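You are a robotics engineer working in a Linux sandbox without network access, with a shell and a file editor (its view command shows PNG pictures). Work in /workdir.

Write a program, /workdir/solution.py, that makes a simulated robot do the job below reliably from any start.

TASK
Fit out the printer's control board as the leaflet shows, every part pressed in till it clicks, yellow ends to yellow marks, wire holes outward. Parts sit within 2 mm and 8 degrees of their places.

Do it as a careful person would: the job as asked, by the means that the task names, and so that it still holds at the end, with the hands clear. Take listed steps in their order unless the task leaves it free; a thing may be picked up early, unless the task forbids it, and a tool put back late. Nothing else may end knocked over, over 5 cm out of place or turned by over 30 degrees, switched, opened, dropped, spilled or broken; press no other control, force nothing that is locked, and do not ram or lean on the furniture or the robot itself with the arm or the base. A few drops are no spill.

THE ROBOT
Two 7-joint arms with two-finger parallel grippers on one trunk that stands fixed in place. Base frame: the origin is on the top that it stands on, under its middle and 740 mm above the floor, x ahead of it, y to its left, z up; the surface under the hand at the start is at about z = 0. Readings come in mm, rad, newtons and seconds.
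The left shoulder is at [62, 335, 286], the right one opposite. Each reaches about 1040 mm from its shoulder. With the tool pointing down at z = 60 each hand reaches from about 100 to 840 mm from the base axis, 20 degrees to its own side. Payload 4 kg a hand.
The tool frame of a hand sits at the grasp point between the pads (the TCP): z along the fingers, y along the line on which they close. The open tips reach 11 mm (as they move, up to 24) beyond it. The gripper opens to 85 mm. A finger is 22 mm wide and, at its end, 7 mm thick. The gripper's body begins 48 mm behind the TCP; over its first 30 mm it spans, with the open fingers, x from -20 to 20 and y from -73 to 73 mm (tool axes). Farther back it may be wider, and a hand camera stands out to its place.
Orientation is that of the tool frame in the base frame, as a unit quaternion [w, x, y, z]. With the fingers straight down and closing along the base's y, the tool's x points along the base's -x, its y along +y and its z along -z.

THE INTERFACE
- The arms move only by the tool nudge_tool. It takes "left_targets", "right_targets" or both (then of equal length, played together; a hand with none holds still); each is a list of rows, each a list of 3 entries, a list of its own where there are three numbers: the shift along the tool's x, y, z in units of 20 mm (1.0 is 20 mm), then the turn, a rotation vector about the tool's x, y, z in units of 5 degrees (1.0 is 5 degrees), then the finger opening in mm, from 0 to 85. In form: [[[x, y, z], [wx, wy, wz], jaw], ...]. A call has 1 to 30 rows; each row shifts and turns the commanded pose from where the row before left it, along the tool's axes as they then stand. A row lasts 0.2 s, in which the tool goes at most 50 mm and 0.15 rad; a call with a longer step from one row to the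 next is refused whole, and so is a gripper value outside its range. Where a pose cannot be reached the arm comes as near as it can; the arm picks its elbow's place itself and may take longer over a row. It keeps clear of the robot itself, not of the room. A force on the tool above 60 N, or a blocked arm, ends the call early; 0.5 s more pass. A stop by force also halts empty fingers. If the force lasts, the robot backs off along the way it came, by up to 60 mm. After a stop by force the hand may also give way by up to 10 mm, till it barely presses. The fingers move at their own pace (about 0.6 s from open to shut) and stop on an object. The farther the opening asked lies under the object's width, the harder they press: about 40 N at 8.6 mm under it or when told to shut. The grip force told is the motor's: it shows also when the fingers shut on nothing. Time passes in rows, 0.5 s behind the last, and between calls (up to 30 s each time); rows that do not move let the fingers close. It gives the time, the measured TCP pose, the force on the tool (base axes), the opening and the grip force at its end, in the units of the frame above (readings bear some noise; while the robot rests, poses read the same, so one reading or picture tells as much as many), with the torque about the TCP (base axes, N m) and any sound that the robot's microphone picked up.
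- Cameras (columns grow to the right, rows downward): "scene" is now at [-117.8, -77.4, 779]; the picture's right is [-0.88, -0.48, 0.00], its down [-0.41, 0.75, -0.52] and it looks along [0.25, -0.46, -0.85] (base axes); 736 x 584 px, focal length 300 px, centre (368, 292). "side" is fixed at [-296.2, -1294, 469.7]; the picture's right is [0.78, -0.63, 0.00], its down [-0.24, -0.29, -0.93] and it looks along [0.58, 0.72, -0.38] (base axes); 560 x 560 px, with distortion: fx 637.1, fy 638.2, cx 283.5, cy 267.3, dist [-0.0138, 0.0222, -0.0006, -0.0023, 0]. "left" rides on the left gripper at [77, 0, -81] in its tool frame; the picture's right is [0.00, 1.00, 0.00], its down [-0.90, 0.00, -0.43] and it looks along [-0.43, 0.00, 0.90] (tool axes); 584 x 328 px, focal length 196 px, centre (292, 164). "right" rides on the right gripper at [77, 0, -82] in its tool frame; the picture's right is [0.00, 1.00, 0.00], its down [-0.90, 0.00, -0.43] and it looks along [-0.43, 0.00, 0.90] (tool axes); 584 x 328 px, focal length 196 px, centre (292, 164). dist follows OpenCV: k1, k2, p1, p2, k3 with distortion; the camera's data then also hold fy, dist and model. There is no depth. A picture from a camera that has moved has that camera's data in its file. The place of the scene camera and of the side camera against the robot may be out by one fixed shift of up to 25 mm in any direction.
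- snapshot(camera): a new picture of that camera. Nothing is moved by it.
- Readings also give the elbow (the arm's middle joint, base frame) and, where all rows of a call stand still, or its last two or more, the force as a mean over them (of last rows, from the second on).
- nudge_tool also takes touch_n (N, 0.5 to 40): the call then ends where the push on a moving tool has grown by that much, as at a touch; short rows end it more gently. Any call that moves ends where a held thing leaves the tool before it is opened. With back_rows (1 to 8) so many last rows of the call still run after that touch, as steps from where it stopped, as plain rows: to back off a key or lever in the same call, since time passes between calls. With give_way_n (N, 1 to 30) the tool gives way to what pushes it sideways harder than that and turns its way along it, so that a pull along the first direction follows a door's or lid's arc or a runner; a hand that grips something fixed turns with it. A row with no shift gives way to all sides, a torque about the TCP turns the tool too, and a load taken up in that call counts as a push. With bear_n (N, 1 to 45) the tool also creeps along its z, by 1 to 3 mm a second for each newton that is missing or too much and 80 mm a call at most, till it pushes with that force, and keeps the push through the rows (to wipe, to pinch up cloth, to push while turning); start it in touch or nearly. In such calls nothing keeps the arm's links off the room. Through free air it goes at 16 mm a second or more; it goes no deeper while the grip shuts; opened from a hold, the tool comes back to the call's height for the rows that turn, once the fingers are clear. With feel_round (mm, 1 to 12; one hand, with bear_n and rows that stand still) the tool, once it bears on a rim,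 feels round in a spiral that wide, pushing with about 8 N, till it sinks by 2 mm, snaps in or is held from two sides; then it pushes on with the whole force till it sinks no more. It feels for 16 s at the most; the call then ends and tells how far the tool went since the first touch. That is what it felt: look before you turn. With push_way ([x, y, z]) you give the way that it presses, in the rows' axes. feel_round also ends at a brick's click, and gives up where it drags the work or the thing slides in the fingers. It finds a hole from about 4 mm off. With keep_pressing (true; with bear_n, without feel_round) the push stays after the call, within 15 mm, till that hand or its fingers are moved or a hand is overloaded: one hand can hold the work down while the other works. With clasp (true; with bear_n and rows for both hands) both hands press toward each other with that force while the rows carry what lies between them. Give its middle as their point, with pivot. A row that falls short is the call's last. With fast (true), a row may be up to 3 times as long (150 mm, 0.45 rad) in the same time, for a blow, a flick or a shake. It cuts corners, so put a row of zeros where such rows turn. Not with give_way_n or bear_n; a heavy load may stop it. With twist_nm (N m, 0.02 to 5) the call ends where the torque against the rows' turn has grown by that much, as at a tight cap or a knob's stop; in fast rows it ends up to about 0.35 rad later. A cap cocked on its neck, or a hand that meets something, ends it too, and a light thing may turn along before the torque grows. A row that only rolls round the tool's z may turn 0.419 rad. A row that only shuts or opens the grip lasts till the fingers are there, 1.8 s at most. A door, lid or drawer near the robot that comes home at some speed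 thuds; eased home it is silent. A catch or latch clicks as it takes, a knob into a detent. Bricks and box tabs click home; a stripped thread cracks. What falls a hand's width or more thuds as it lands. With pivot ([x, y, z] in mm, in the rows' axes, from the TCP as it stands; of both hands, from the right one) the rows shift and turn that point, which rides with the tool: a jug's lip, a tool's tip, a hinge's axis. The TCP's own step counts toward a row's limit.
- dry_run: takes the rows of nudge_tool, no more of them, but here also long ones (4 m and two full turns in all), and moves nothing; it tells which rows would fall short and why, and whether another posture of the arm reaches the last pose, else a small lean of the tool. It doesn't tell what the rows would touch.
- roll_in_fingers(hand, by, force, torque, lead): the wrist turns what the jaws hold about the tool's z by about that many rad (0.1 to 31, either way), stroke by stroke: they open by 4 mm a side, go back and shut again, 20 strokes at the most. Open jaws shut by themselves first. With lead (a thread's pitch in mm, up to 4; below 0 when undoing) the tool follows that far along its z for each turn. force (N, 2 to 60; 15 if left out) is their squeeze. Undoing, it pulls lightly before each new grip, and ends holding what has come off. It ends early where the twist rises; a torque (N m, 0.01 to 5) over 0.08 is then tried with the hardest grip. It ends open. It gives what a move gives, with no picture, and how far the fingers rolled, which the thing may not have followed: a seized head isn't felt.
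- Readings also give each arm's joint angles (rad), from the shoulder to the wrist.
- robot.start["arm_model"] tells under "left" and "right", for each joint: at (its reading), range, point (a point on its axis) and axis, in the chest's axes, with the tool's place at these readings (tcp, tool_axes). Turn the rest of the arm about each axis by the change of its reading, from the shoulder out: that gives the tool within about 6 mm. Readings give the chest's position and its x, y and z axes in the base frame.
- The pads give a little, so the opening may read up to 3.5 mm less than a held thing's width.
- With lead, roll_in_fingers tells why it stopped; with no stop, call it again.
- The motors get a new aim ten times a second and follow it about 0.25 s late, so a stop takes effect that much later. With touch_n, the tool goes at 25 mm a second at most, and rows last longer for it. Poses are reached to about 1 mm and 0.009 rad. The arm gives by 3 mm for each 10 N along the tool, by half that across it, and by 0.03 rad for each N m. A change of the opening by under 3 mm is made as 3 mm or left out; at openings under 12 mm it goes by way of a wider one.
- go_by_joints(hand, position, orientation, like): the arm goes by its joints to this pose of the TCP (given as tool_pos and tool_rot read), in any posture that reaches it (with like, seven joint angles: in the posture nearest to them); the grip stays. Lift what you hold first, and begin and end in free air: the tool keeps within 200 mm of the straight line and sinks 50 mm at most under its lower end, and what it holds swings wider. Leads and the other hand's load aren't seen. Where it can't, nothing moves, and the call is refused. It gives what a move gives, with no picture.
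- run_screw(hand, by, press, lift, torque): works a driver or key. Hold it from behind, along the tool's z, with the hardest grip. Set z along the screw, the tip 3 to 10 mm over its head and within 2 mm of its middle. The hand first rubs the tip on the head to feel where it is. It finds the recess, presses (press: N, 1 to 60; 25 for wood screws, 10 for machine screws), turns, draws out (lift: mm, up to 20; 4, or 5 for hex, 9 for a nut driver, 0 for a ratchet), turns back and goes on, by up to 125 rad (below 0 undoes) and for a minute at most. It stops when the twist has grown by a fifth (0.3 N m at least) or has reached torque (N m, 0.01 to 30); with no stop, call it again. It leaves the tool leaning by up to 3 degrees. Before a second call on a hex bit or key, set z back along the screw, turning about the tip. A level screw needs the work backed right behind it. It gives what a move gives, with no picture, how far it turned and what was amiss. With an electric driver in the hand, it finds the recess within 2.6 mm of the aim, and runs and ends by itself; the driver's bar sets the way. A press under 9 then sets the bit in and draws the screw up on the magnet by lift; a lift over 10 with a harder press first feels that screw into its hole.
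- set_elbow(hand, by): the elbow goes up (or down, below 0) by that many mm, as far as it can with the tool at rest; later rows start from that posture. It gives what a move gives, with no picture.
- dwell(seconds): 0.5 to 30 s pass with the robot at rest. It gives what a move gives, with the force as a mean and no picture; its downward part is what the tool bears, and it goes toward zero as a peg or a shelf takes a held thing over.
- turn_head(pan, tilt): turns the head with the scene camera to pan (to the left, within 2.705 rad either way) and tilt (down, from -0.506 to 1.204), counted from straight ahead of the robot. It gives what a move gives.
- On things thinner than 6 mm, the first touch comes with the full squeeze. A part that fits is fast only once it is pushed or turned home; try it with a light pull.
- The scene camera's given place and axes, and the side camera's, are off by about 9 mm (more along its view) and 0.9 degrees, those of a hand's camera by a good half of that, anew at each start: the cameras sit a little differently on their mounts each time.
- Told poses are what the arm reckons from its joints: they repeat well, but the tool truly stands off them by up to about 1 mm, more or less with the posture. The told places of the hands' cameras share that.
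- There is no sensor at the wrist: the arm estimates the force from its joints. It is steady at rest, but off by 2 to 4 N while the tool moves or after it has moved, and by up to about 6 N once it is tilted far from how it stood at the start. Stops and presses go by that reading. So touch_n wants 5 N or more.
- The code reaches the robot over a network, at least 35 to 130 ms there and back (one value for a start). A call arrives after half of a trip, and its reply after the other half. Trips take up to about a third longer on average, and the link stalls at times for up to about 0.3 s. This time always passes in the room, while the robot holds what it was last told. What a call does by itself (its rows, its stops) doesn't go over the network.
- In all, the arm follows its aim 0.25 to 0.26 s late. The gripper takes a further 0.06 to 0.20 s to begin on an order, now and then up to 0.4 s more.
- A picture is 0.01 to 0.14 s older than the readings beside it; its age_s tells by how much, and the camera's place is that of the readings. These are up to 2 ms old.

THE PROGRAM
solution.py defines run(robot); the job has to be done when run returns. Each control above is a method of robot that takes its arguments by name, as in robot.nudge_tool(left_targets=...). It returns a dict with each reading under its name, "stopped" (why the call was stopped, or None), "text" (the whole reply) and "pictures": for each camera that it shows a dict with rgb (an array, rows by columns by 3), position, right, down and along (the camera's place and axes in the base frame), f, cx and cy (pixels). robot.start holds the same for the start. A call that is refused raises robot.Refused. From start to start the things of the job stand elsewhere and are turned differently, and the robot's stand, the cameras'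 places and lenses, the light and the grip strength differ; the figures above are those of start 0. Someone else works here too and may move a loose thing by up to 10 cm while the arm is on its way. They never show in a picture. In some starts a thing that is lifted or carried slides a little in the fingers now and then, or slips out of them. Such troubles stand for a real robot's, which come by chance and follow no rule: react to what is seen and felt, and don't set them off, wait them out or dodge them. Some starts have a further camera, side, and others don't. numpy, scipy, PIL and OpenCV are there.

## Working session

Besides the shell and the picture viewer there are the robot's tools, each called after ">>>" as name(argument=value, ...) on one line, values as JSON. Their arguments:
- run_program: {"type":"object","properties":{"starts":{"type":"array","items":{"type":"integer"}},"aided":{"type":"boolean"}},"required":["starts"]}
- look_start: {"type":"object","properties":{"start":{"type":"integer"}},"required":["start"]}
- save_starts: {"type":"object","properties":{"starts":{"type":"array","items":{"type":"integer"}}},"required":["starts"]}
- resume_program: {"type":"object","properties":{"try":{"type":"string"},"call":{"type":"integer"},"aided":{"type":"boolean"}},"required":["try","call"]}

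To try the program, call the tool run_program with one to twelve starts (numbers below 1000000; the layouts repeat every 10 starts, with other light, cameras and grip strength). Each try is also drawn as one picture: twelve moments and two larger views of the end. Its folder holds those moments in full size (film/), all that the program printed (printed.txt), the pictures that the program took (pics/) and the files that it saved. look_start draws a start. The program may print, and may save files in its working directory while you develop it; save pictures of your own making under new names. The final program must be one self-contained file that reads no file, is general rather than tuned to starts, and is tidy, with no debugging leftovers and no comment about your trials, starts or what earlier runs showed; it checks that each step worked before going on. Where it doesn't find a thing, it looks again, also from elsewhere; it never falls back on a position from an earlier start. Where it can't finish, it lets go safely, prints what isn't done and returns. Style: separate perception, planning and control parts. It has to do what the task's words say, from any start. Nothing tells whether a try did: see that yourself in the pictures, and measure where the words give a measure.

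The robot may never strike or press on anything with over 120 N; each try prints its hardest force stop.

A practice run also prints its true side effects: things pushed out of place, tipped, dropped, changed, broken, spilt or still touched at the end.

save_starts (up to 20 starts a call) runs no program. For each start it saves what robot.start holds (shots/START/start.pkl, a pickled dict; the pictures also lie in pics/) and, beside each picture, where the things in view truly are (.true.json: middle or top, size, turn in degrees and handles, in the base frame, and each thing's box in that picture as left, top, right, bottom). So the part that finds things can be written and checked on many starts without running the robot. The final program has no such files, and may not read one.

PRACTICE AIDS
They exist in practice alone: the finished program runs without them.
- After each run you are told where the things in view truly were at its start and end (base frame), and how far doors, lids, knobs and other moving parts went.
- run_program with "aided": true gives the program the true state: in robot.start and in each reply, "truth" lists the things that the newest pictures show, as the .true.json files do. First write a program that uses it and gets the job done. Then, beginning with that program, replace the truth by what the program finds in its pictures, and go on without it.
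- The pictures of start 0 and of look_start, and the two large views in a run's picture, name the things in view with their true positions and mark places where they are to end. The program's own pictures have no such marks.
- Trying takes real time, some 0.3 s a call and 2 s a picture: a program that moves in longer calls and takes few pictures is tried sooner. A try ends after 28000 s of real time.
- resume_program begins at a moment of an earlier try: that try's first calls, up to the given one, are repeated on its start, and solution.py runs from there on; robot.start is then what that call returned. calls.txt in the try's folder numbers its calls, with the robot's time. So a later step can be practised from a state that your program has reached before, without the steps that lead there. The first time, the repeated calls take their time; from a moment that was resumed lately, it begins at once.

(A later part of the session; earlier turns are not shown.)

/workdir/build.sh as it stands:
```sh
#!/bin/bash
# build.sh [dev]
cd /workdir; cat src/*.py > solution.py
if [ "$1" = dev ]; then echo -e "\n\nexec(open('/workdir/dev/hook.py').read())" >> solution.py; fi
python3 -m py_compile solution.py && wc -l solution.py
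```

```bash
cd /workdir; cat src/i_scout.py
```

```text
# ======================================================================================
# Control: looking over the bench
# ======================================================================================

STRIP = 200.0


class Scout:
    """Leads the hand cameras over the bench and keeps the account of what lies there."""

    def __init__(self, crew, bench, head_picture):
        self.crew, self.bench, self.top = crew, bench, TopMap()
        eye, along = np.array(head_picture['position']), np.array(head_picture['along'])
        self.middle = float(np.clip(eye[1] - along[1] * eye[2] / min(along[2], -0.3), -700, 700))
        self.main = 'right' if self.middle < 0 else 'left'
        self.lost_at, self.dropped, self.blind = [], [], set()

    def survey(self):
        """Finds the board, the holders, the furniture and the parts that show from above."""
        hand, bench, strips = self.main, self.bench, {}
        self.crew.arms[hand].open_to(85)
        ways = np.sign(self.middle - self.crew.arms[hand].tool[1, 3]) * np.array([-2, -1, 0, 1, 2, 3, 4, 5, -3, -4, -5])
        for count, y in enumerate(self.middle + STRIP * ways):
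            strips[y] = self._overhead(hand, 240, y, 330) if abs(y) < 1050 else None
            if count >= 4 and strips[y] or count == 4:
                bench.board = find_board([view for view in strips.values() if view])
                if bench.board is not None:
                    break
        else:
            raise Trouble('the board was not found')
        self.middle = bench.board[1, 3]
        for y in np.r_[min(strips) - STRIP * np.arange(1, 4), max(strips) + STRIP * np.arange(1, 4)]:
            if abs(y - self.middle) < WORK_SPAN + 40:
                strips[y] = self._overhead(hand, 240, y, 330)
        if not self.calibrate(hand):
            raise Trouble(f'the {hand} camera could not be brought over the board')
        views = [self.crew.arms[hand].camera.revised(view) for view in strips.values() if view]
        bench.holders, bench.furniture = find_holders(views), Solids()
        for view in views:
            self.top.add_survey(view)
            self.note(view)
        self._outline_furniture()
        bench.parts = [part for part in bench.parts if self._in_work_area(part.centre)]

    def _outline_furniture(self):
        self.bench.furniture = self.top.furniture(replace(self.bench, parts=[part for part in self.bench.parts if part.long]).clutter())

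    def calibrate(self, hand):
        """Finds out, from views of the board, how a hand's camera sits on its mount. Tells whether that is known."""
        bench, camera = self.bench, self.crew.arms[hand].camera
        if camera.calibrated or hand in self.blind:
            return camera.calibrated
        first = not self.crew.arms[other_hand(hand)].camera.calibrated
        views = list(itertools.islice(self._views(hand, bench.board[:3, 3], 175, WIDE_RAYS, by_turn=True), 6))
        if len(views) < 2:
            self.blind.add(hand)
            return False
        for _ in range(4):
            before = camera.mount
            camera.mount, board, camera.blur = calibrate(bench.board_shape(), views, bench.board, 20 if first else 1)
            bench.board = board if first else bench.board
            views = [camera.revised(view) for view in views]
            if max(apart(before, camera.mount)) < 1:
                break
        camera.calibrated = True
        return True

    def _overhead(self, hand, x, y, height):
        arm = self.crew.arms[hand]
        for tool in itertools.islice(overhead_poses(self.crew.motion(hand, True), arm.camera.mount, arm.tool, x, y, height), 3):
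            with contextlib.suppress(NoWay):
                self.crew.go(hand, tool)
                return self.crew.look(hand)
        return None

    def _views(self, hand, target, depth, rays, part=None, by_turn=False):
        """Views of a point from ever new sides; of a part whose pose is known, toward its telling side."""
        arm = self.crew.arms[hand]
        arm.open_to(85)
        vantages = Vantages(self.crew.motion(hand, True), arm.camera.mount,
                            self.bench.clutter(part) + self.bench.furniture, target, depth, rays)
        for _ in range(14):
            facing = part.pose[:3, 0 if part.kind in TERMINALS else 2] if part and part.kind else None
            tool = vantages.next(arm.tool, by_turn, facing)
            if tool is None:
                return
            try:
                self.crew.go(hand, tool)
            except NoWay:
                vantages.taken.pop()
            else:
                yield self.crew.look(hand)

    def _any_views(self, target, depth, rays, part=None):
        """Views by the main hand, and where that has none by the other."""
        for hand in (self.main, other_hand(self.main)):
            if self.calibrate(hand):
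                yield from self._views(hand, target, depth, rays, part)

    def _in_work_area(self, point):
        return (-65 < point[0] < 560 and abs(point[1] - self.middle) < WORK_SPAN + 40
                and self.bench.furniture.clearance(np.r_[point, 0])[()] > -15)

    def _trued_up(self, view, point):
        place = apply(inverse(self.bench.board), point) * (1, 1, 0)
        return trued_up(view, self.bench.board_shape(), self.bench.board, place)

    def note(self, view, strays=False):
        """Enters the parts that a view shows anew and strikes out those that are gone.

        Gives the view's blobs; with `strays` also those on the board, which are not entered.
        """
        bench, bare = self.bench, bare_top(view)
        self.top.add(view, bare)
        bench.spots = self.top.spots(self.middle)
        eye = view.camera[:3, 3]
        read = self._cover(view, [part for part in bench.loose() if part.kind])
        blobs = find_blobs(view, bare, bench.holders, bench.board_shape(), bench.board, read, strays)
        blobs = [blob for blob in blobs if self._in_work_area(blob.pose[:3, 3]) and unit(eye - blob.pose[:3, 3])[2] > 0.5]
        plain = bare | is_pink(view.rgb)
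        for part in bench.loose():
            corners = part.solids().corners()
            mask = cover(view, corners)
            own = [blob for blob in blobs if blob.share_in(mask) > 0.3]
            if not own and view.shows(corners.reshape(-1, 3)).all() and plain[mask].mean() > 0.95:
                self.lose(part)
                continue
            nearest = min(own, key=lambda blob: np.linalg.norm(blob.pose[:3, 3] - part.centre), default=None)
            if nearest and not part.kind and not part.checked and nearest.whole and nearest.distance < part.distance - 20:
                part.take(nearest)
        self._enter([blob for blob in blobs if blob.pose[2, 3] < BOARD_HEIGHT], view)
        return blobs

    @staticmethod
    def _cover(view, parts):
        return cover(view, [corners for part in parts for corners in part.solids().corners(1.5 * part.long)], 3)

    def _enter(self, blobs, view):
        known = self._cover(view, self.bench.loose())
        self.bench.parts += [Part().take(blob) for blob in blobs if blob.share_in(known) < 0.3]

    def lose(self, part):
        if part in self.bench.parts:
            self.bench.parts.remove(part)
            self.lost_at.append(part.centre)

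    def inspect(self, part):
        """Reads the kind and pose of a part, and of those close to it, from near by."""
        part.forget()
        bench, views, seen = self.bench, [], []
        stray = bench.beside_board(part.centre, 60 if part.long else 1)
        rays = WIDE_RAYS + ((-0.45, -0.35), (0.45, -0.35)) if part.long else NEAR_RAYS
        for view in self._any_views(part.centre, 165 if part.long else 105, rays, part):
            views.append(self._trued_up(view, part.centre) if stray else view)
            seen.append(self.note(views[-1], stray))
            if part not in bench.parts:
                return
            if len(seen) in (3, 5, 7) and (self._read(part, seen) or len(seen) == (7 if part.kind else 5)):
                break
        else:
            self._read(part, seen)
        part.checked = True
        self._outline_furniture()
        if part.kind:
            seen = [self.note(view, stray) for view in views]
        elif part.centre[2] > BOARD_HEIGHT or len(self._blobs_of(part, seen)) < 2:
            bench.parts.remove(part)
        for other in bench.loose():
            if other in bench.parts and not other.kind and not other.checked and other.solids().clearance(np.r_[part.centre, 0], 99)[()] < 45:
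                other.checked = self._read(other, seen)

    @staticmethod
    def _blobs_of(part, seen):
        def off(blob):
            sight = unit(blob.pose[:3, 3] - blob.view.camera[:3, 3])
            return np.linalg.norm(np.cross(blob.pose[:3, 3] - part.centre, sight))
        near = [[blob for blob in blobs if off(blob) < (70 if part.long else 18)] for blobs in seen]
        rank = (lambda blob: -len(blob.pixels) * blob.hues[ORANGE]) if part.long else off
        return sorted((min(blobs, key=rank) for blobs in near if blobs), key=lambda blob: not blob.whole)

    def _read(self, part, seen):
        """Sets the part's kind and pose if the views allow; tells whether they leave no doubt."""
        bench, blobs = self.bench, self._blobs_of(part, seen)
        if len(blobs) < 2:
            return False
        likeness = {kind: np.mean([blob.likeness(kind) for blob in blobs]) for kind in KINDS}
        small = [kind for kind in KINDS if kind is not BRIDGE]
        kinds = [kind for kind in small if likeness[kind] > max(0.4, max(map(likeness.get, small)) - 0.25)]
        if likeness[BRIDGE] > 0.4 and max(blob.size[1] for blob in blobs) > LONGEST_SMALL_PART:
            kinds = [BRIDGE]
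        if not kinds:
            return False
        leaning = bool(bench.clutter(part).clearance(np.r_[crossing(blobs), 0])[()] < 15) and not part.long
        levels = [0.0] + [HOLDER.high[0, 2], BOARD_HEIGHT + PLATE.high[0, 2], BOARD_HEIGHT] * leaning
        readings = recognise(blobs, kinds, levels, leaning, bench.scenery(part))
        if readings[0].explained < (0.6 if part.long else GOOD_READING) and not leaning:
            others = recognise(blobs, kinds, levels, True, bench.scenery(part))
            readings = (max(readings, others, key=lambda found: found[0].explained) if part.long
                        else sorted(readings + others, key=lambda reading: reading.cost))
        best = readings[0]
        in_sight = np.mean([blob.view.shows(apply(best.pose, best.kind.hull)).mean() for blob in blobs])
        if best.explained < FAIR_READING or in_sight < 0.35:
            return False
        part.kind, part.pose, part.likeness = best.kind, best.pose, likeness
        alike, sure = [best.pose], best.explained > GOOD_READING and len(blobs) > 2
        if best.kind in TERMINALS:
            alike.append(best.pose @ turn(EZ, 180))
            evidence = sum(hole_evidence(best.kind, best.pose, blob.view) for blob in blobs)
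            part.pose, sure = alike[evidence < 0], sure and abs(evidence) > 0.8
        rivals = [r for r in readings if r.kind is not best.kind or not any(same_pose(best.kind, r.pose, at) for at in alike)]
        part.sure = sure and all(r.cost > 1.04 * best.cost for r in rivals)
        bench.parts = [other for other in bench.parts if other is part or other.seat or not part.fills_place_of(other)]
        return part.sure

    def look_for_dropped(self):
        """Looks round where a part has left the fingers, till one like it shows: it may lie in the next one's way."""
        while self.dropped:
            part, point = self.dropped.pop()
            kind, known = part.kind or max(KINDS, key=part.likeness.get), list(self.bench.parts)
            for _ in self._search_round(point, kind):
                if any(new.likeness[kind] > 0.6 for new in self.bench.parts if new not in known):
                    break

    def find(self, kind):
        """A loose part of this kind whose pose is known; failing that, an unread one that looks like it."""
        searches, in_vain = self._searches(kind), []
        for _ in range(120):
            ready = [part for part in self.bench.loose() if part.checked and part.kind is kind]
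            likely = [part for part in self.bench.loose() if not part.checked and part.may_be(kind, 0.45, 0.2)
                      and sum(np.linalg.norm(part.centre - point) < 130 for point in in_vain) < 3]
            unread = [part for part in self.bench.loose() if not part.kind and not part.long and part.checked
                      and part.may_be(kind, 0.75, 0.1) and sum(move is None or move.rough for move in part.failures) < 3]
            least = min((len(part.failures) for part in likely), default=np.inf)
            if any(len(part.failures) <= least + 1 for part in ready):
                return min(reversed(ready), key=lambda part: len(part.failures))
            if likely:
                part = max(likely, key=lambda part: part.likeness[kind] - len(part.failures))
                self.inspect(part)
                in_vain += [] if part.kind and part in self.bench.parts else [part.centre]
            elif unread:
                return unread[0]
            elif not next(searches, False):
                break
        raise NotFound(f'no {kind.name} was found')

    def _searches(self, kind):
        """Ever wider looks for a part that is missing."""
        points = []
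        while self.lost_at:
            points.append(self.lost_at.pop())
            yield from self._search_round(points[-1], kind)
        yield from self._search_gaps()
        for part in self.bench.loose():
            part.distance = np.inf
        for y in self.middle + 150 * np.array([0, -1, -2, -3, 1, 2, 3]):
            view = self._overhead(self.main, 220, y, 250)
            if view:
                self.note(view)
                yield True

        def promise(part):
            near = any(part.solids().clearance(np.r_[point[:2], 10, 0], 999)[()] < 80 for point in points)
            return part.likeness[kind] + 0.5 * near - part.checked
        suspects = sorted(self.bench.loose(), key=promise, reverse=True)
        yield from self._search_among(suspects[:3])
        yield from self._search_board(kind)
        yield from self._search_edges()
        yield from self._search_among(suspects[3:])

    def _search_round(self, point, kind):
        """Looks at what lies under a point, and on the board if that is near."""
        for view in itertools.islice(self._any_views(np.r_[point[:2], 10], 220, WIDE_RAYS), 2):
            self.note(view)
            yield True
        if self.bench.beside_board(point, 40):
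            yield from self._search_board(kind)

    def _search_among(self, parts):
        """Reads these parts, since one of them may have been taken for something else, or hide a second one."""
        for part in parts:
            if part in self.bench.parts:
                self.inspect(part)
                yield True

    def _search_gaps(self):
        """Looks where the top has not been seen bare."""
        tried = [arm.chain.column[0] for arm in self.crew.arms.values()] + [HEAD_POST[0]]
        for _ in range(10):
            cells = self.top.unexplained(self.middle, self.bench.clutter() + self.bench.furniture)
            cells = cells[ball_gaps(np.c_[cells, np.zeros(len(cells))][:, None], np.array(tried)) > 8]
            if not len(cells):
                return
            tried.append(np.r_[cells[np.abs(cells[:, 1] - self.middle).argmin()], 30])
            for view in itertools.islice(self._any_views(tried[-1][:3], 190, WIDE_RAYS), 1):
                self.note(view)
                yield True

    def _search_board(self, kind):
        """Looks for a part that lies on the board."""
        for y in (-50, 50):
            middle = apply(self.bench.board, (0, y, 0))
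            for view in itertools.islice(self._any_views(middle, 150, WIDE_RAYS), 2):
                view = self._trued_up(view, middle)
                self._enter([blob for blob in self.note(view, True) if blob.likeness(kind) > 0.65], view)
                yield True

    def _search_edges(self):
        """Looks round the board from near by."""
        for x, y in ((-85, -70), (-85, 70), (0, 120), (85, 70), (85, -70), (0, -120)):
            target = apply(self.bench.board, (x, y, 8 - BOARD_HEIGHT))
            for view in itertools.islice(self._any_views(target, 140, WIDE_RAYS), 2):
                self.note(view)
                yield True

    def check_seats(self, parts):
        """Looks whether these parts sit rightly in their seats; one that doesn't counts as loose again."""
        middle = np.mean([part.centre for part in parts], axis=0)
        spread = max(np.linalg.norm(part.centre - middle) + part.kind.body.radius for part in parts)
        views = list(itertools.islice(self._any_views(middle, 95 + 0.7 * spread, WIDE_RAYS, parts[0]), 2))
        for part in parts:
            part.checked = True
            if not self._sits(part, views):
                near = itertools.islice(self._any_views(part.centre, 165 if part.long else 100, NEAR_RAYS, part), 3)
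                if not self._sits(part, list(near), True):
                    print(f'{part.seat.label}: the {part.kind.name} does not sit rightly')
                    part.forget()

    def _sits(self, part, views, if_unclear=False):
        views = [self._trued_up(view, part.centre) for view in views if view.shows(part.centre[None]).all()]
        if not views:
            return if_unclear
        planned, others = read_in_seat(part.kind, part.pose, views, self.bench.scenery(part))
        off = [r for r in others if not same_pose(part.kind, r.pose, part.pose, 1.8, 7)]
        if part.kind in TERMINALS:
            off = [r for r in off if r.pose[:3, 0] @ part.pose[:3, 0] > 0]
            if sum(hole_evidence(part.kind, part.pose, view) for view in views) < (-0.8 if if_unclear else 0.5):
                return False
        if if_unclear:
            return planned.explained > 0.15 and all(r.cost > 0.8 * planned.cost for r in off)
        return planned.explained > FAIR_READING and all(r.cost > 0.92 * planned.cost for r in off)
```

```bash
cd /workdir; cat src/j_work.py
```

```text
# ======================================================================================
# Control: picking, laying down and pressing in
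# ======================================================================================

PROBE_FORCE, FEEL_FORCE, PRESS_FORCE = 15.0, 18.0, 34.0


class Handling:
    """Carries out one move of one part; here with a rough hold, after which the part has to be read anew."""

    def __init__(self, crew, scout, part, move):
        self.crew, self.scout, self.bench = crew, scout, crew.bench
        self.part, self.move, self.kind, self.handle = part, move, part.kind, move.grasp.handle
        self.arm = crew.arms[move.hand]
        self.picked_at = None

    def carry_out(self):
        try:
            self._reach()
            self._take()
            self._bring()
        except MISHAPS:
            if self.arm.load is not None:
                self._put_back()
            if self.part not in self.bench.parts:
                self.scout.lost_at += [self.picked_at[:3, 3], self.arm.tool[:3, 3]]
                self.scout.dropped.append((self.part, self.arm.dropped_near))
            raise

    def _go(self, tool):
        self.crew.go(self.arm.hand, tool)

    def _reach(self):
        """Brings the open fingers to just before the part."""
        if not self.scout.calibrate(self.arm.hand):
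            raise Trouble(f'the {self.arm.hand} camera could not be brought over the board')
        self.crew.park(other_hand(self.arm.hand))
        self.arm.open_to(self.handle.width + 2 * self.move.opening)
        self._go(hover_over(self.part.pose @ self.move.grasp.tool))

    def _get_round(self):
        tool = self.part.pose @ self.move.grasp.tool
        steps = ((3, 26), (2, 20), (1, 14), (0.5, 9), (0, 5), (0, 2), (0, 0))
        left = self.arm.feel_along([shift(0, 0, up) @ tool @ shift(0, 0, -back) for up, back in steps], 11)
        if left > 3.5 and not self.arm.readings['stopped']:
            left = self.arm.feel_along(straight(self.arm.tool, tool, 2), 11)
        if left > 3.5:
            self._let_go_where_it_lies('the fingers did not get round')

    def _take(self):
        self._get_round()
        self.arm.grip(0)
        if self.arm.gap < 3:
            self._let_go_where_it_lies('the fingers closed beside')
        self._lift(np.array([(*apply(inverse(self.arm.tool), self.part.centre), 18)]))

    def _lift(self, load):
        self.picked_at, holder = self.arm.tool, self.bench.holder_round(self.part)
        if holder is not None:
            self._pull_out(holder)
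        self.bench.parts.remove(self.part)
        self.arm.load = load
        for way in way_up(self.part, replace(self.bench, holders=[]).clutter()):
            self.arm.line(shift(way) @ self.arm.tool, 10)

    def _pull_out(self, holder):
        """Draws the part's pins out of a holder, which is light and would come along if it were not held."""
        toward_middle = -np.sign(apply(inverse(holder), self.part.centre)[0]) * holder[:3, 0]
        loose = False
        with contextlib.suppress(NoWay), self.crew.holding_down(other_hand(self.arm.hand), holder, self.part.centre):
            loose = self.arm.work_loose(toward_middle)
        if not loose:
            self._let_go_where_it_lies('the holder did not give up')

    def _let_go_where_it_lies(self, why):
        self.arm.open_to(max(self.arm.gap, self.handle.width + 2 * self.move.opening))
        self.arm.draw_back(hover_over(self.arm.tool))
        trouble = Trouble(f'{why} the {self.part.name}')
        self.part.forget()
        raise trouble

    def _bring(self):
        self._lay_down(self.move.end @ inverse(self.move.start) @ self.picked_at, 0.0)

    def _lay_down(self, tool, floor):
        """Lowers the hand to about this pose, till the part rests at the floor's height, and lets go."""
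        self._go(shift(0, 0, 25) @ tool)
        self._lower(tool)
        self.part.pose = tool @ inverse(self.picked_at) @ self.part.pose
        self.bench.parts.append(self.part)
        self._release(self.move.opening)
        self.part.forget()

    def _lower(self, tool):
        self.arm.feel_along([shift(0, 0, z) @ tool for z in (17, 13, 10, 7, 4.5, 2.5, 1, 0, -0.5)], 10)

    def _put_back(self):
        """Lays the part down where it was taken, or failing that right under the hand."""
        with contextlib.suppress(Trouble):
            self._lay_down(self.picked_at, self.part.hull[:, 2].min())
        with contextlib.suppress(Trouble):
            if self.arm.load is not None:
                self.arm.let_go()
        self.part.forget()

    def _release(self, opening, about=None):
        """Opens the fingers and draws them back; if a pose is given, from evenly round a part that stands there."""
        arm = self.arm
        arm.open_to(max(12.0, self.handle.width + 2 * opening))
        aside = 0 if about is None else apply(inverse(arm.tool) @ about, self.handle.middle)[1]
        if abs(aside) > 0.8:
            arm.line(arm.tool @ shift(0, np.clip(aside, -2.5, 2.5), 0))
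        arm.draw_back(hover_over(arm.tool))


class FineHandling(Handling):
    """A move by one of the part's handles, in which its pose is kept track of: to a new rest, or into its seat."""

    held = first_sound = None

    def _look(self):
        return self.crew.look(self.arm.hand)

    def _tool_for(self, at, height=0.0):
        """The tool pose that has the held part so high over a pose."""
        return shift(0, 0, height) @ at @ inverse(self.held)

    def _confirm(self, least):
        """Refines the lying part's pose from a new view."""
        reading = confirm(self.kind, self.part.pose, self._look(), self.bench.scenery(self.part))
        if reading.explained < least or not same_pose(self.kind, reading.pose, self.part.pose, 4, 10):
            return False
        self.part.pose = reading.pose
        return True

    def _take(self):
        arm, part = self.arm, self.part
        if not self._confirm(0.2):
            part.forget()
            raise Trouble(f'the {self.kind.name} no longer lies as it was seen')
        self._get_round()
        self._confirm(0.2)
        tool = part.pose @ self.move.grasp.tool
        if apart(arm.tool, tool)[0] > 0.7 and not arm.readings['stopped']:
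            arm.line(tool, 2, touch_n=10)
        if self.bench.holder_round(part) is not None:
            arm.line(shift(0, 0, -4) @ tool, 0.7, touch_n=7)
            arm.line(shift(0, 0, 0.5) @ arm.tool)
        self.held = self._squared(inverse(arm.tool) @ part.pose)
        arm.grip(self.handle.width)
        if not -3.6 < arm.gap - self.handle.width < 1.8:
            self._let_go_where_it_lies('the fingers did not close rightly on')
        self._lift(placed(self.kind.balls(), self.held))

    def _squared(self, held):
        """The part's pose in the tool once the pads have closed on its handle."""
        middle, axis = apply(held, self.handle.middle), held[:3, self.handle.axis]
        square = pose(Rotation.align_vectors([np.sign(axis[1]) * EY], [axis])[0].as_matrix())
        return shift(middle * (1, 0, 1)) @ square @ shift(-middle) @ held

    def _read_hold(self):
        """Looks how the part sits in the fingers; tells whether it was seen there."""
        reading = read_in_hand(self.kind, self.handle, self.held, self._look())
        if reading.explained > GOOD_READING:
            self.held, self.arm.load = reading.pose, placed(self.kind.balls(), reading.pose)
        return reading.explained > GOOD_READING

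    def _bring(self):
        if self.move.seat:
            self._insert()
        else:
            self._lay_down(self._tool_for(self.move.end), 0.0)

    def _lay_down(self, tool, floor):
        self._go(shift(0, 0, 25) @ tool)
        if not self.kind.pale:
            self._read_hold()
        self._lower(shift(0, 0, max(floor - apply(tool @ self.held, self.kind.hull)[:, 2].min(), -0.8)) @ tool)
        flat = resting(self.kind, self.arm.tool @ self.held, [0.0], 15)
        self.part.pose = self.arm.tool @ self.held if flat is None else flat
        self.bench.parts.append(self.part)
        self._release(self.move.opening)
        if flat is None or not self.part.sure or not self._confirm(GOOD_READING):
            self.part.forget()

    def _insert(self):
        arm = self.arm
        self._check_hold()
        self.first_sound = len(arm.sounds)
        goal = self._aim()
        free = arm.force
        with contextlib.suppress(Slipped):
            self._press_home(goal, min(len(self.part.failures), 2))
            if not self._clicked():
                arm.ease(free)
        if not self._clicked():
            arm.draw_back(shift(0, 0, 32) @ arm.tool)
            raise Trouble(f'the {self.kind.name} did not click in')
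        clutter, arm.load = self.bench.clutter(), None
        self.part.pose, self.part.seat, self.part.checked = self.move.end, self.move.seat, False
        self.bench.parts.append(self.part)
        arm.ease(free)
        self._release(release_opening(arm.tool, self.handle.width, clutter), goal)

    def _check_hold(self):
        """Shows the held part to the camera against plain ground, and makes sure that it can still be seated so."""
        arm, middle = self.arm, apply(self.held, self.kind.middle)
        poses = (tool for ground in self.bench.backdrops(self.kind) for tool in itertools.islice(
            showing_poses(self.crew.motion(arm.hand), arm.camera.mount, self._tool_for(self.move.end, 60), middle, ground), 0, 8, 4))
        for tool in poses:
            with contextlib.suppress(NoWay):
                self._go(tool)
                if self._read_hold():
                    break
        if not has_room(self._tool_for(self.move.end), self.handle.width, self.bench.clutter(), -1.0):
            raise Trouble(f'the {self.kind.name} has slid too far in the fingers')

    def _aim(self):
        """Brings the part to just over its seat, as the camera shows the board; gives the seat's pose."""
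        arm, travel, board = self.arm, self.kind.travel, self.bench.board
        in_board, goal = inverse(board) @ self.move.end, self.move.end
        self._go(self._tool_for(goal, travel + 24))
        for heights in ((19, 14, 10, 7), (5,)):
            view = self._look()
            view = without(view, Solids.of(self.kind.shape, view.tool @ self.held).corners(), 4)
            goal = locate_board(self.bench.board_shape(), board, view, np.array(self.move.seat.place)) @ in_board
            arm.feel_along([self._tool_for(goal, travel + z) for z in heights], 11)
        for z in (3.2, 1.5):
            if not arm.readings['stopped']:
                arm.line(self._tool_for(goal, travel + z), touch_n=11)
        return goal

    def _offset(self, goal):
        """How far the part is beside its seat, and how far its pins are in."""
        x, y, z = (inverse(goal) @ self.arm.tool @ self.held)[:3, 3]
        return np.hypot(x, y), self.kind.travel - z

    def _clicked(self):
        sounds = ''.join(self.arm.sounds[self.first_sound:])
        return sounds.rfind('snap') > sounds.rfind('pop')

    def _press_home(self, goal, attempt):
        """Presses lightly, feels for the holes if the pins stand on the rim, and presses hard only once they are in."""
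        arm, travel = self.arm, self.kind.travel
        if self._clicked() or self._offset(goal)[1] < -3.5:
            return
        arm.press(PROBE_FORCE, 4)
        aside, depth = self._offset(goal)
        if not self._clicked() and aside < 3 and -2.5 < depth < 1.7:
            arm.press(FEEL_FORCE, 3, feel_round=2 + 0.5 * attempt)
        for force in (PRESS_FORCE, PRESS_FORCE + 3 * attempt):
            aside, depth = self._offset(goal)
            pins_in = aside < (3.2 if depth > 4 else 1.9 + 0.5 * attempt) and 1.3 - 0.4 * attempt < depth < travel + 4
            if pins_in and not self._clicked():
                arm.press(force, max(travel - depth, 1))


# ======================================================================================
# The job
# ======================================================================================

class Job:
    """Fills the board's seats in the leaflet's order."""

    PATIENCE = 24

    def __init__(self, robot):
        self.bench = Bench(stepped_block(OPEN_ZONE[1] + 5, -2000, 2000))
        self.crew = Crew(robot, self.bench)
        self.scout = Scout(self.crew, self.bench, robot.start['pictures']['scene'])
        self.spent = dict.fromkeys(leaflet_seats(), 0)

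    def work(self):
        self.scout.survey()
        shoulder = self.crew.arms[self.scout.main].chain.shoulder
        order = sorted(self.spent, key=lambda seat: (seat.step, abs(apply(self.bench.board, seat.place)[1] - shoulder[1])))
        self.spent = dict.fromkeys(order, 0)
        while seat := self._next_seat():
            self.spent[seat] += 1
            try:
                self._next_move(seat)
            except MISHAPS as trouble:
                print(f'{seat.label}: {trouble}')
                self.crew.parked.clear()
                self.spent[seat] += self.PATIENCE // 2 if isinstance(trouble, NotFound) else 2

    def _next_seat(self):
        """The first open seat, once the finished steps have been looked over; all of them if a part was heard to pop out."""
        popped, self.crew.sounds[:] = 'pop' in ''.join(self.crew.sounds), []
        for part in self.bench.seated():
            part.checked &= not popped
        while True:
            seat = next((seat for seat, spent in self.spent.items() if spent < self.PATIENCE and not self.bench.is_filled(seat)), None)
            due = [part for part in self.bench.seated() if not part.checked and (popped or not seat or part.seat.step != seat.step)]
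            if not due:
                return seat
            self.scout.check_seats([part for part in due if part.seat.step == due[0].seat.step])

    def _planner(self, planner, part, *more):
        motions = {hand: self.crew.motion(hand, True) for hand in HANDS}
        costs = {hand: np.inf if hand in self.scout.blind else 1.2 * (hand != self.scout.main) + (not arm.camera.calibrated)
                 for hand, arm in self.crew.arms.items()}
        return planner(self.bench, motions, costs, part, *more)

    def _next_move(self, seat):
        self.scout.look_for_dropped()
        part, goal = self.scout.find(seat.kind), self.bench.board @ seat.pose
        if part.kind and same_pose(seat.kind, part.pose, goal, 1.2, 5):
            part.pose, part.seat, part.checked = goal, seat, False
            return
        part, move = self._choose_move(part, seat)
        try:
            (Handling if move.rough else FineHandling)(self.crew, self.scout, part, move).carry_out()
        except MISHAPS:
            part.failures.append(move)
            raise

    def _choose_move(self, part, seat):
        """The part's next move; if it offers no hold, that of a neighbour that may be in its way."""
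        def gap(other):
            return other.solids().clearance(np.r_[part.centre, 0], 999)[()]
        neighbours = sorted((other for other in self.bench.loose() if other is not part and gap(other) < 110), key=gap)
        move = self._own_move(part, seat, False)
        for other in neighbours[:3]:
            if not move and not other.checked and other in self.bench.parts:
                self.scout.inspect(other)
        move = move or part in self.bench.parts and self._own_move(part, seat, True)
        if move:
            return part, move
        for other in neighbours:
            if other.kind and other.checked and other in self.bench.parts:
                move = self._planner(MovePlanner, other, next(own for own in self.spent if own.kind is other.kind)).move_aside()
                if move:
                    return other, move
        part.forget()
        part.failures.append(None)
        raise Trouble(f'no grasp was found for the {seat.kind.name}')

    def _own_move(self, part, seat, or_rough):
        """A move by a handle; a rough one first where the part is hard to read or to take where it lies."""
        def fine():
            return self._planner(MovePlanner, part, seat).next_move() if part.kind is seat.kind else None

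        def rough():
            return None if part.long else self._planner(ShiftPlanner, part).next_move()
        failed_here = sum(move is not None and apart(move.start, part.pose)[0] < 20 for move in part.failures)
        cramped = self.bench.clutter(part).clearance(np.r_[part.centre, 0])[()] < 25
        if not part.kind or failed_here % 3 == 2 or (cramped and not part.sure and not failed_here):
            return rough() or fine()
        return fine() or (rough() if or_rough else None)

    def finish(self):
        """Takes both hands clear and tells what is left undone."""
        self.crew.parked.clear()
        for hand, arm in self.crew.arms.items():
            with contextlib.suppress(*MISHAPS):
                if arm.load is not None:
                    arm.let_go()
                self.crew.park(hand)
        undone = [f'{seat.label} ({seat.kind.name})' for seat in self.spent if not self.bench.is_filled(seat)]
        print('Not fitted: ' + ', '.join(undone) if undone else 'All parts are fitted.')


def run(robot):
    job = Job(robot)
    try:
        job.work()
    except MISHAPS as trouble:
        print(f'Stopped: {trouble}')
    finally:
        job.finish()
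```

```bash
cd /workdir; ./build.sh && cp solution.py dev/solution_035.py; grep -n "open(\|exec(\|truth\|/workdir" solution.py; python3 -m pyflakes solution.py 2>/dev/null | head
```

```text
3510 solution.py
1671:    def _open(self, a, b, needs):
1689:        if self._open(start, goal, needs):
1699:                parent = next((branch for branch in nearest if self._open(branch[-1], q, needs)), None)
1709:            if self._open(route[i - 1], route[i + 1], needs):
```

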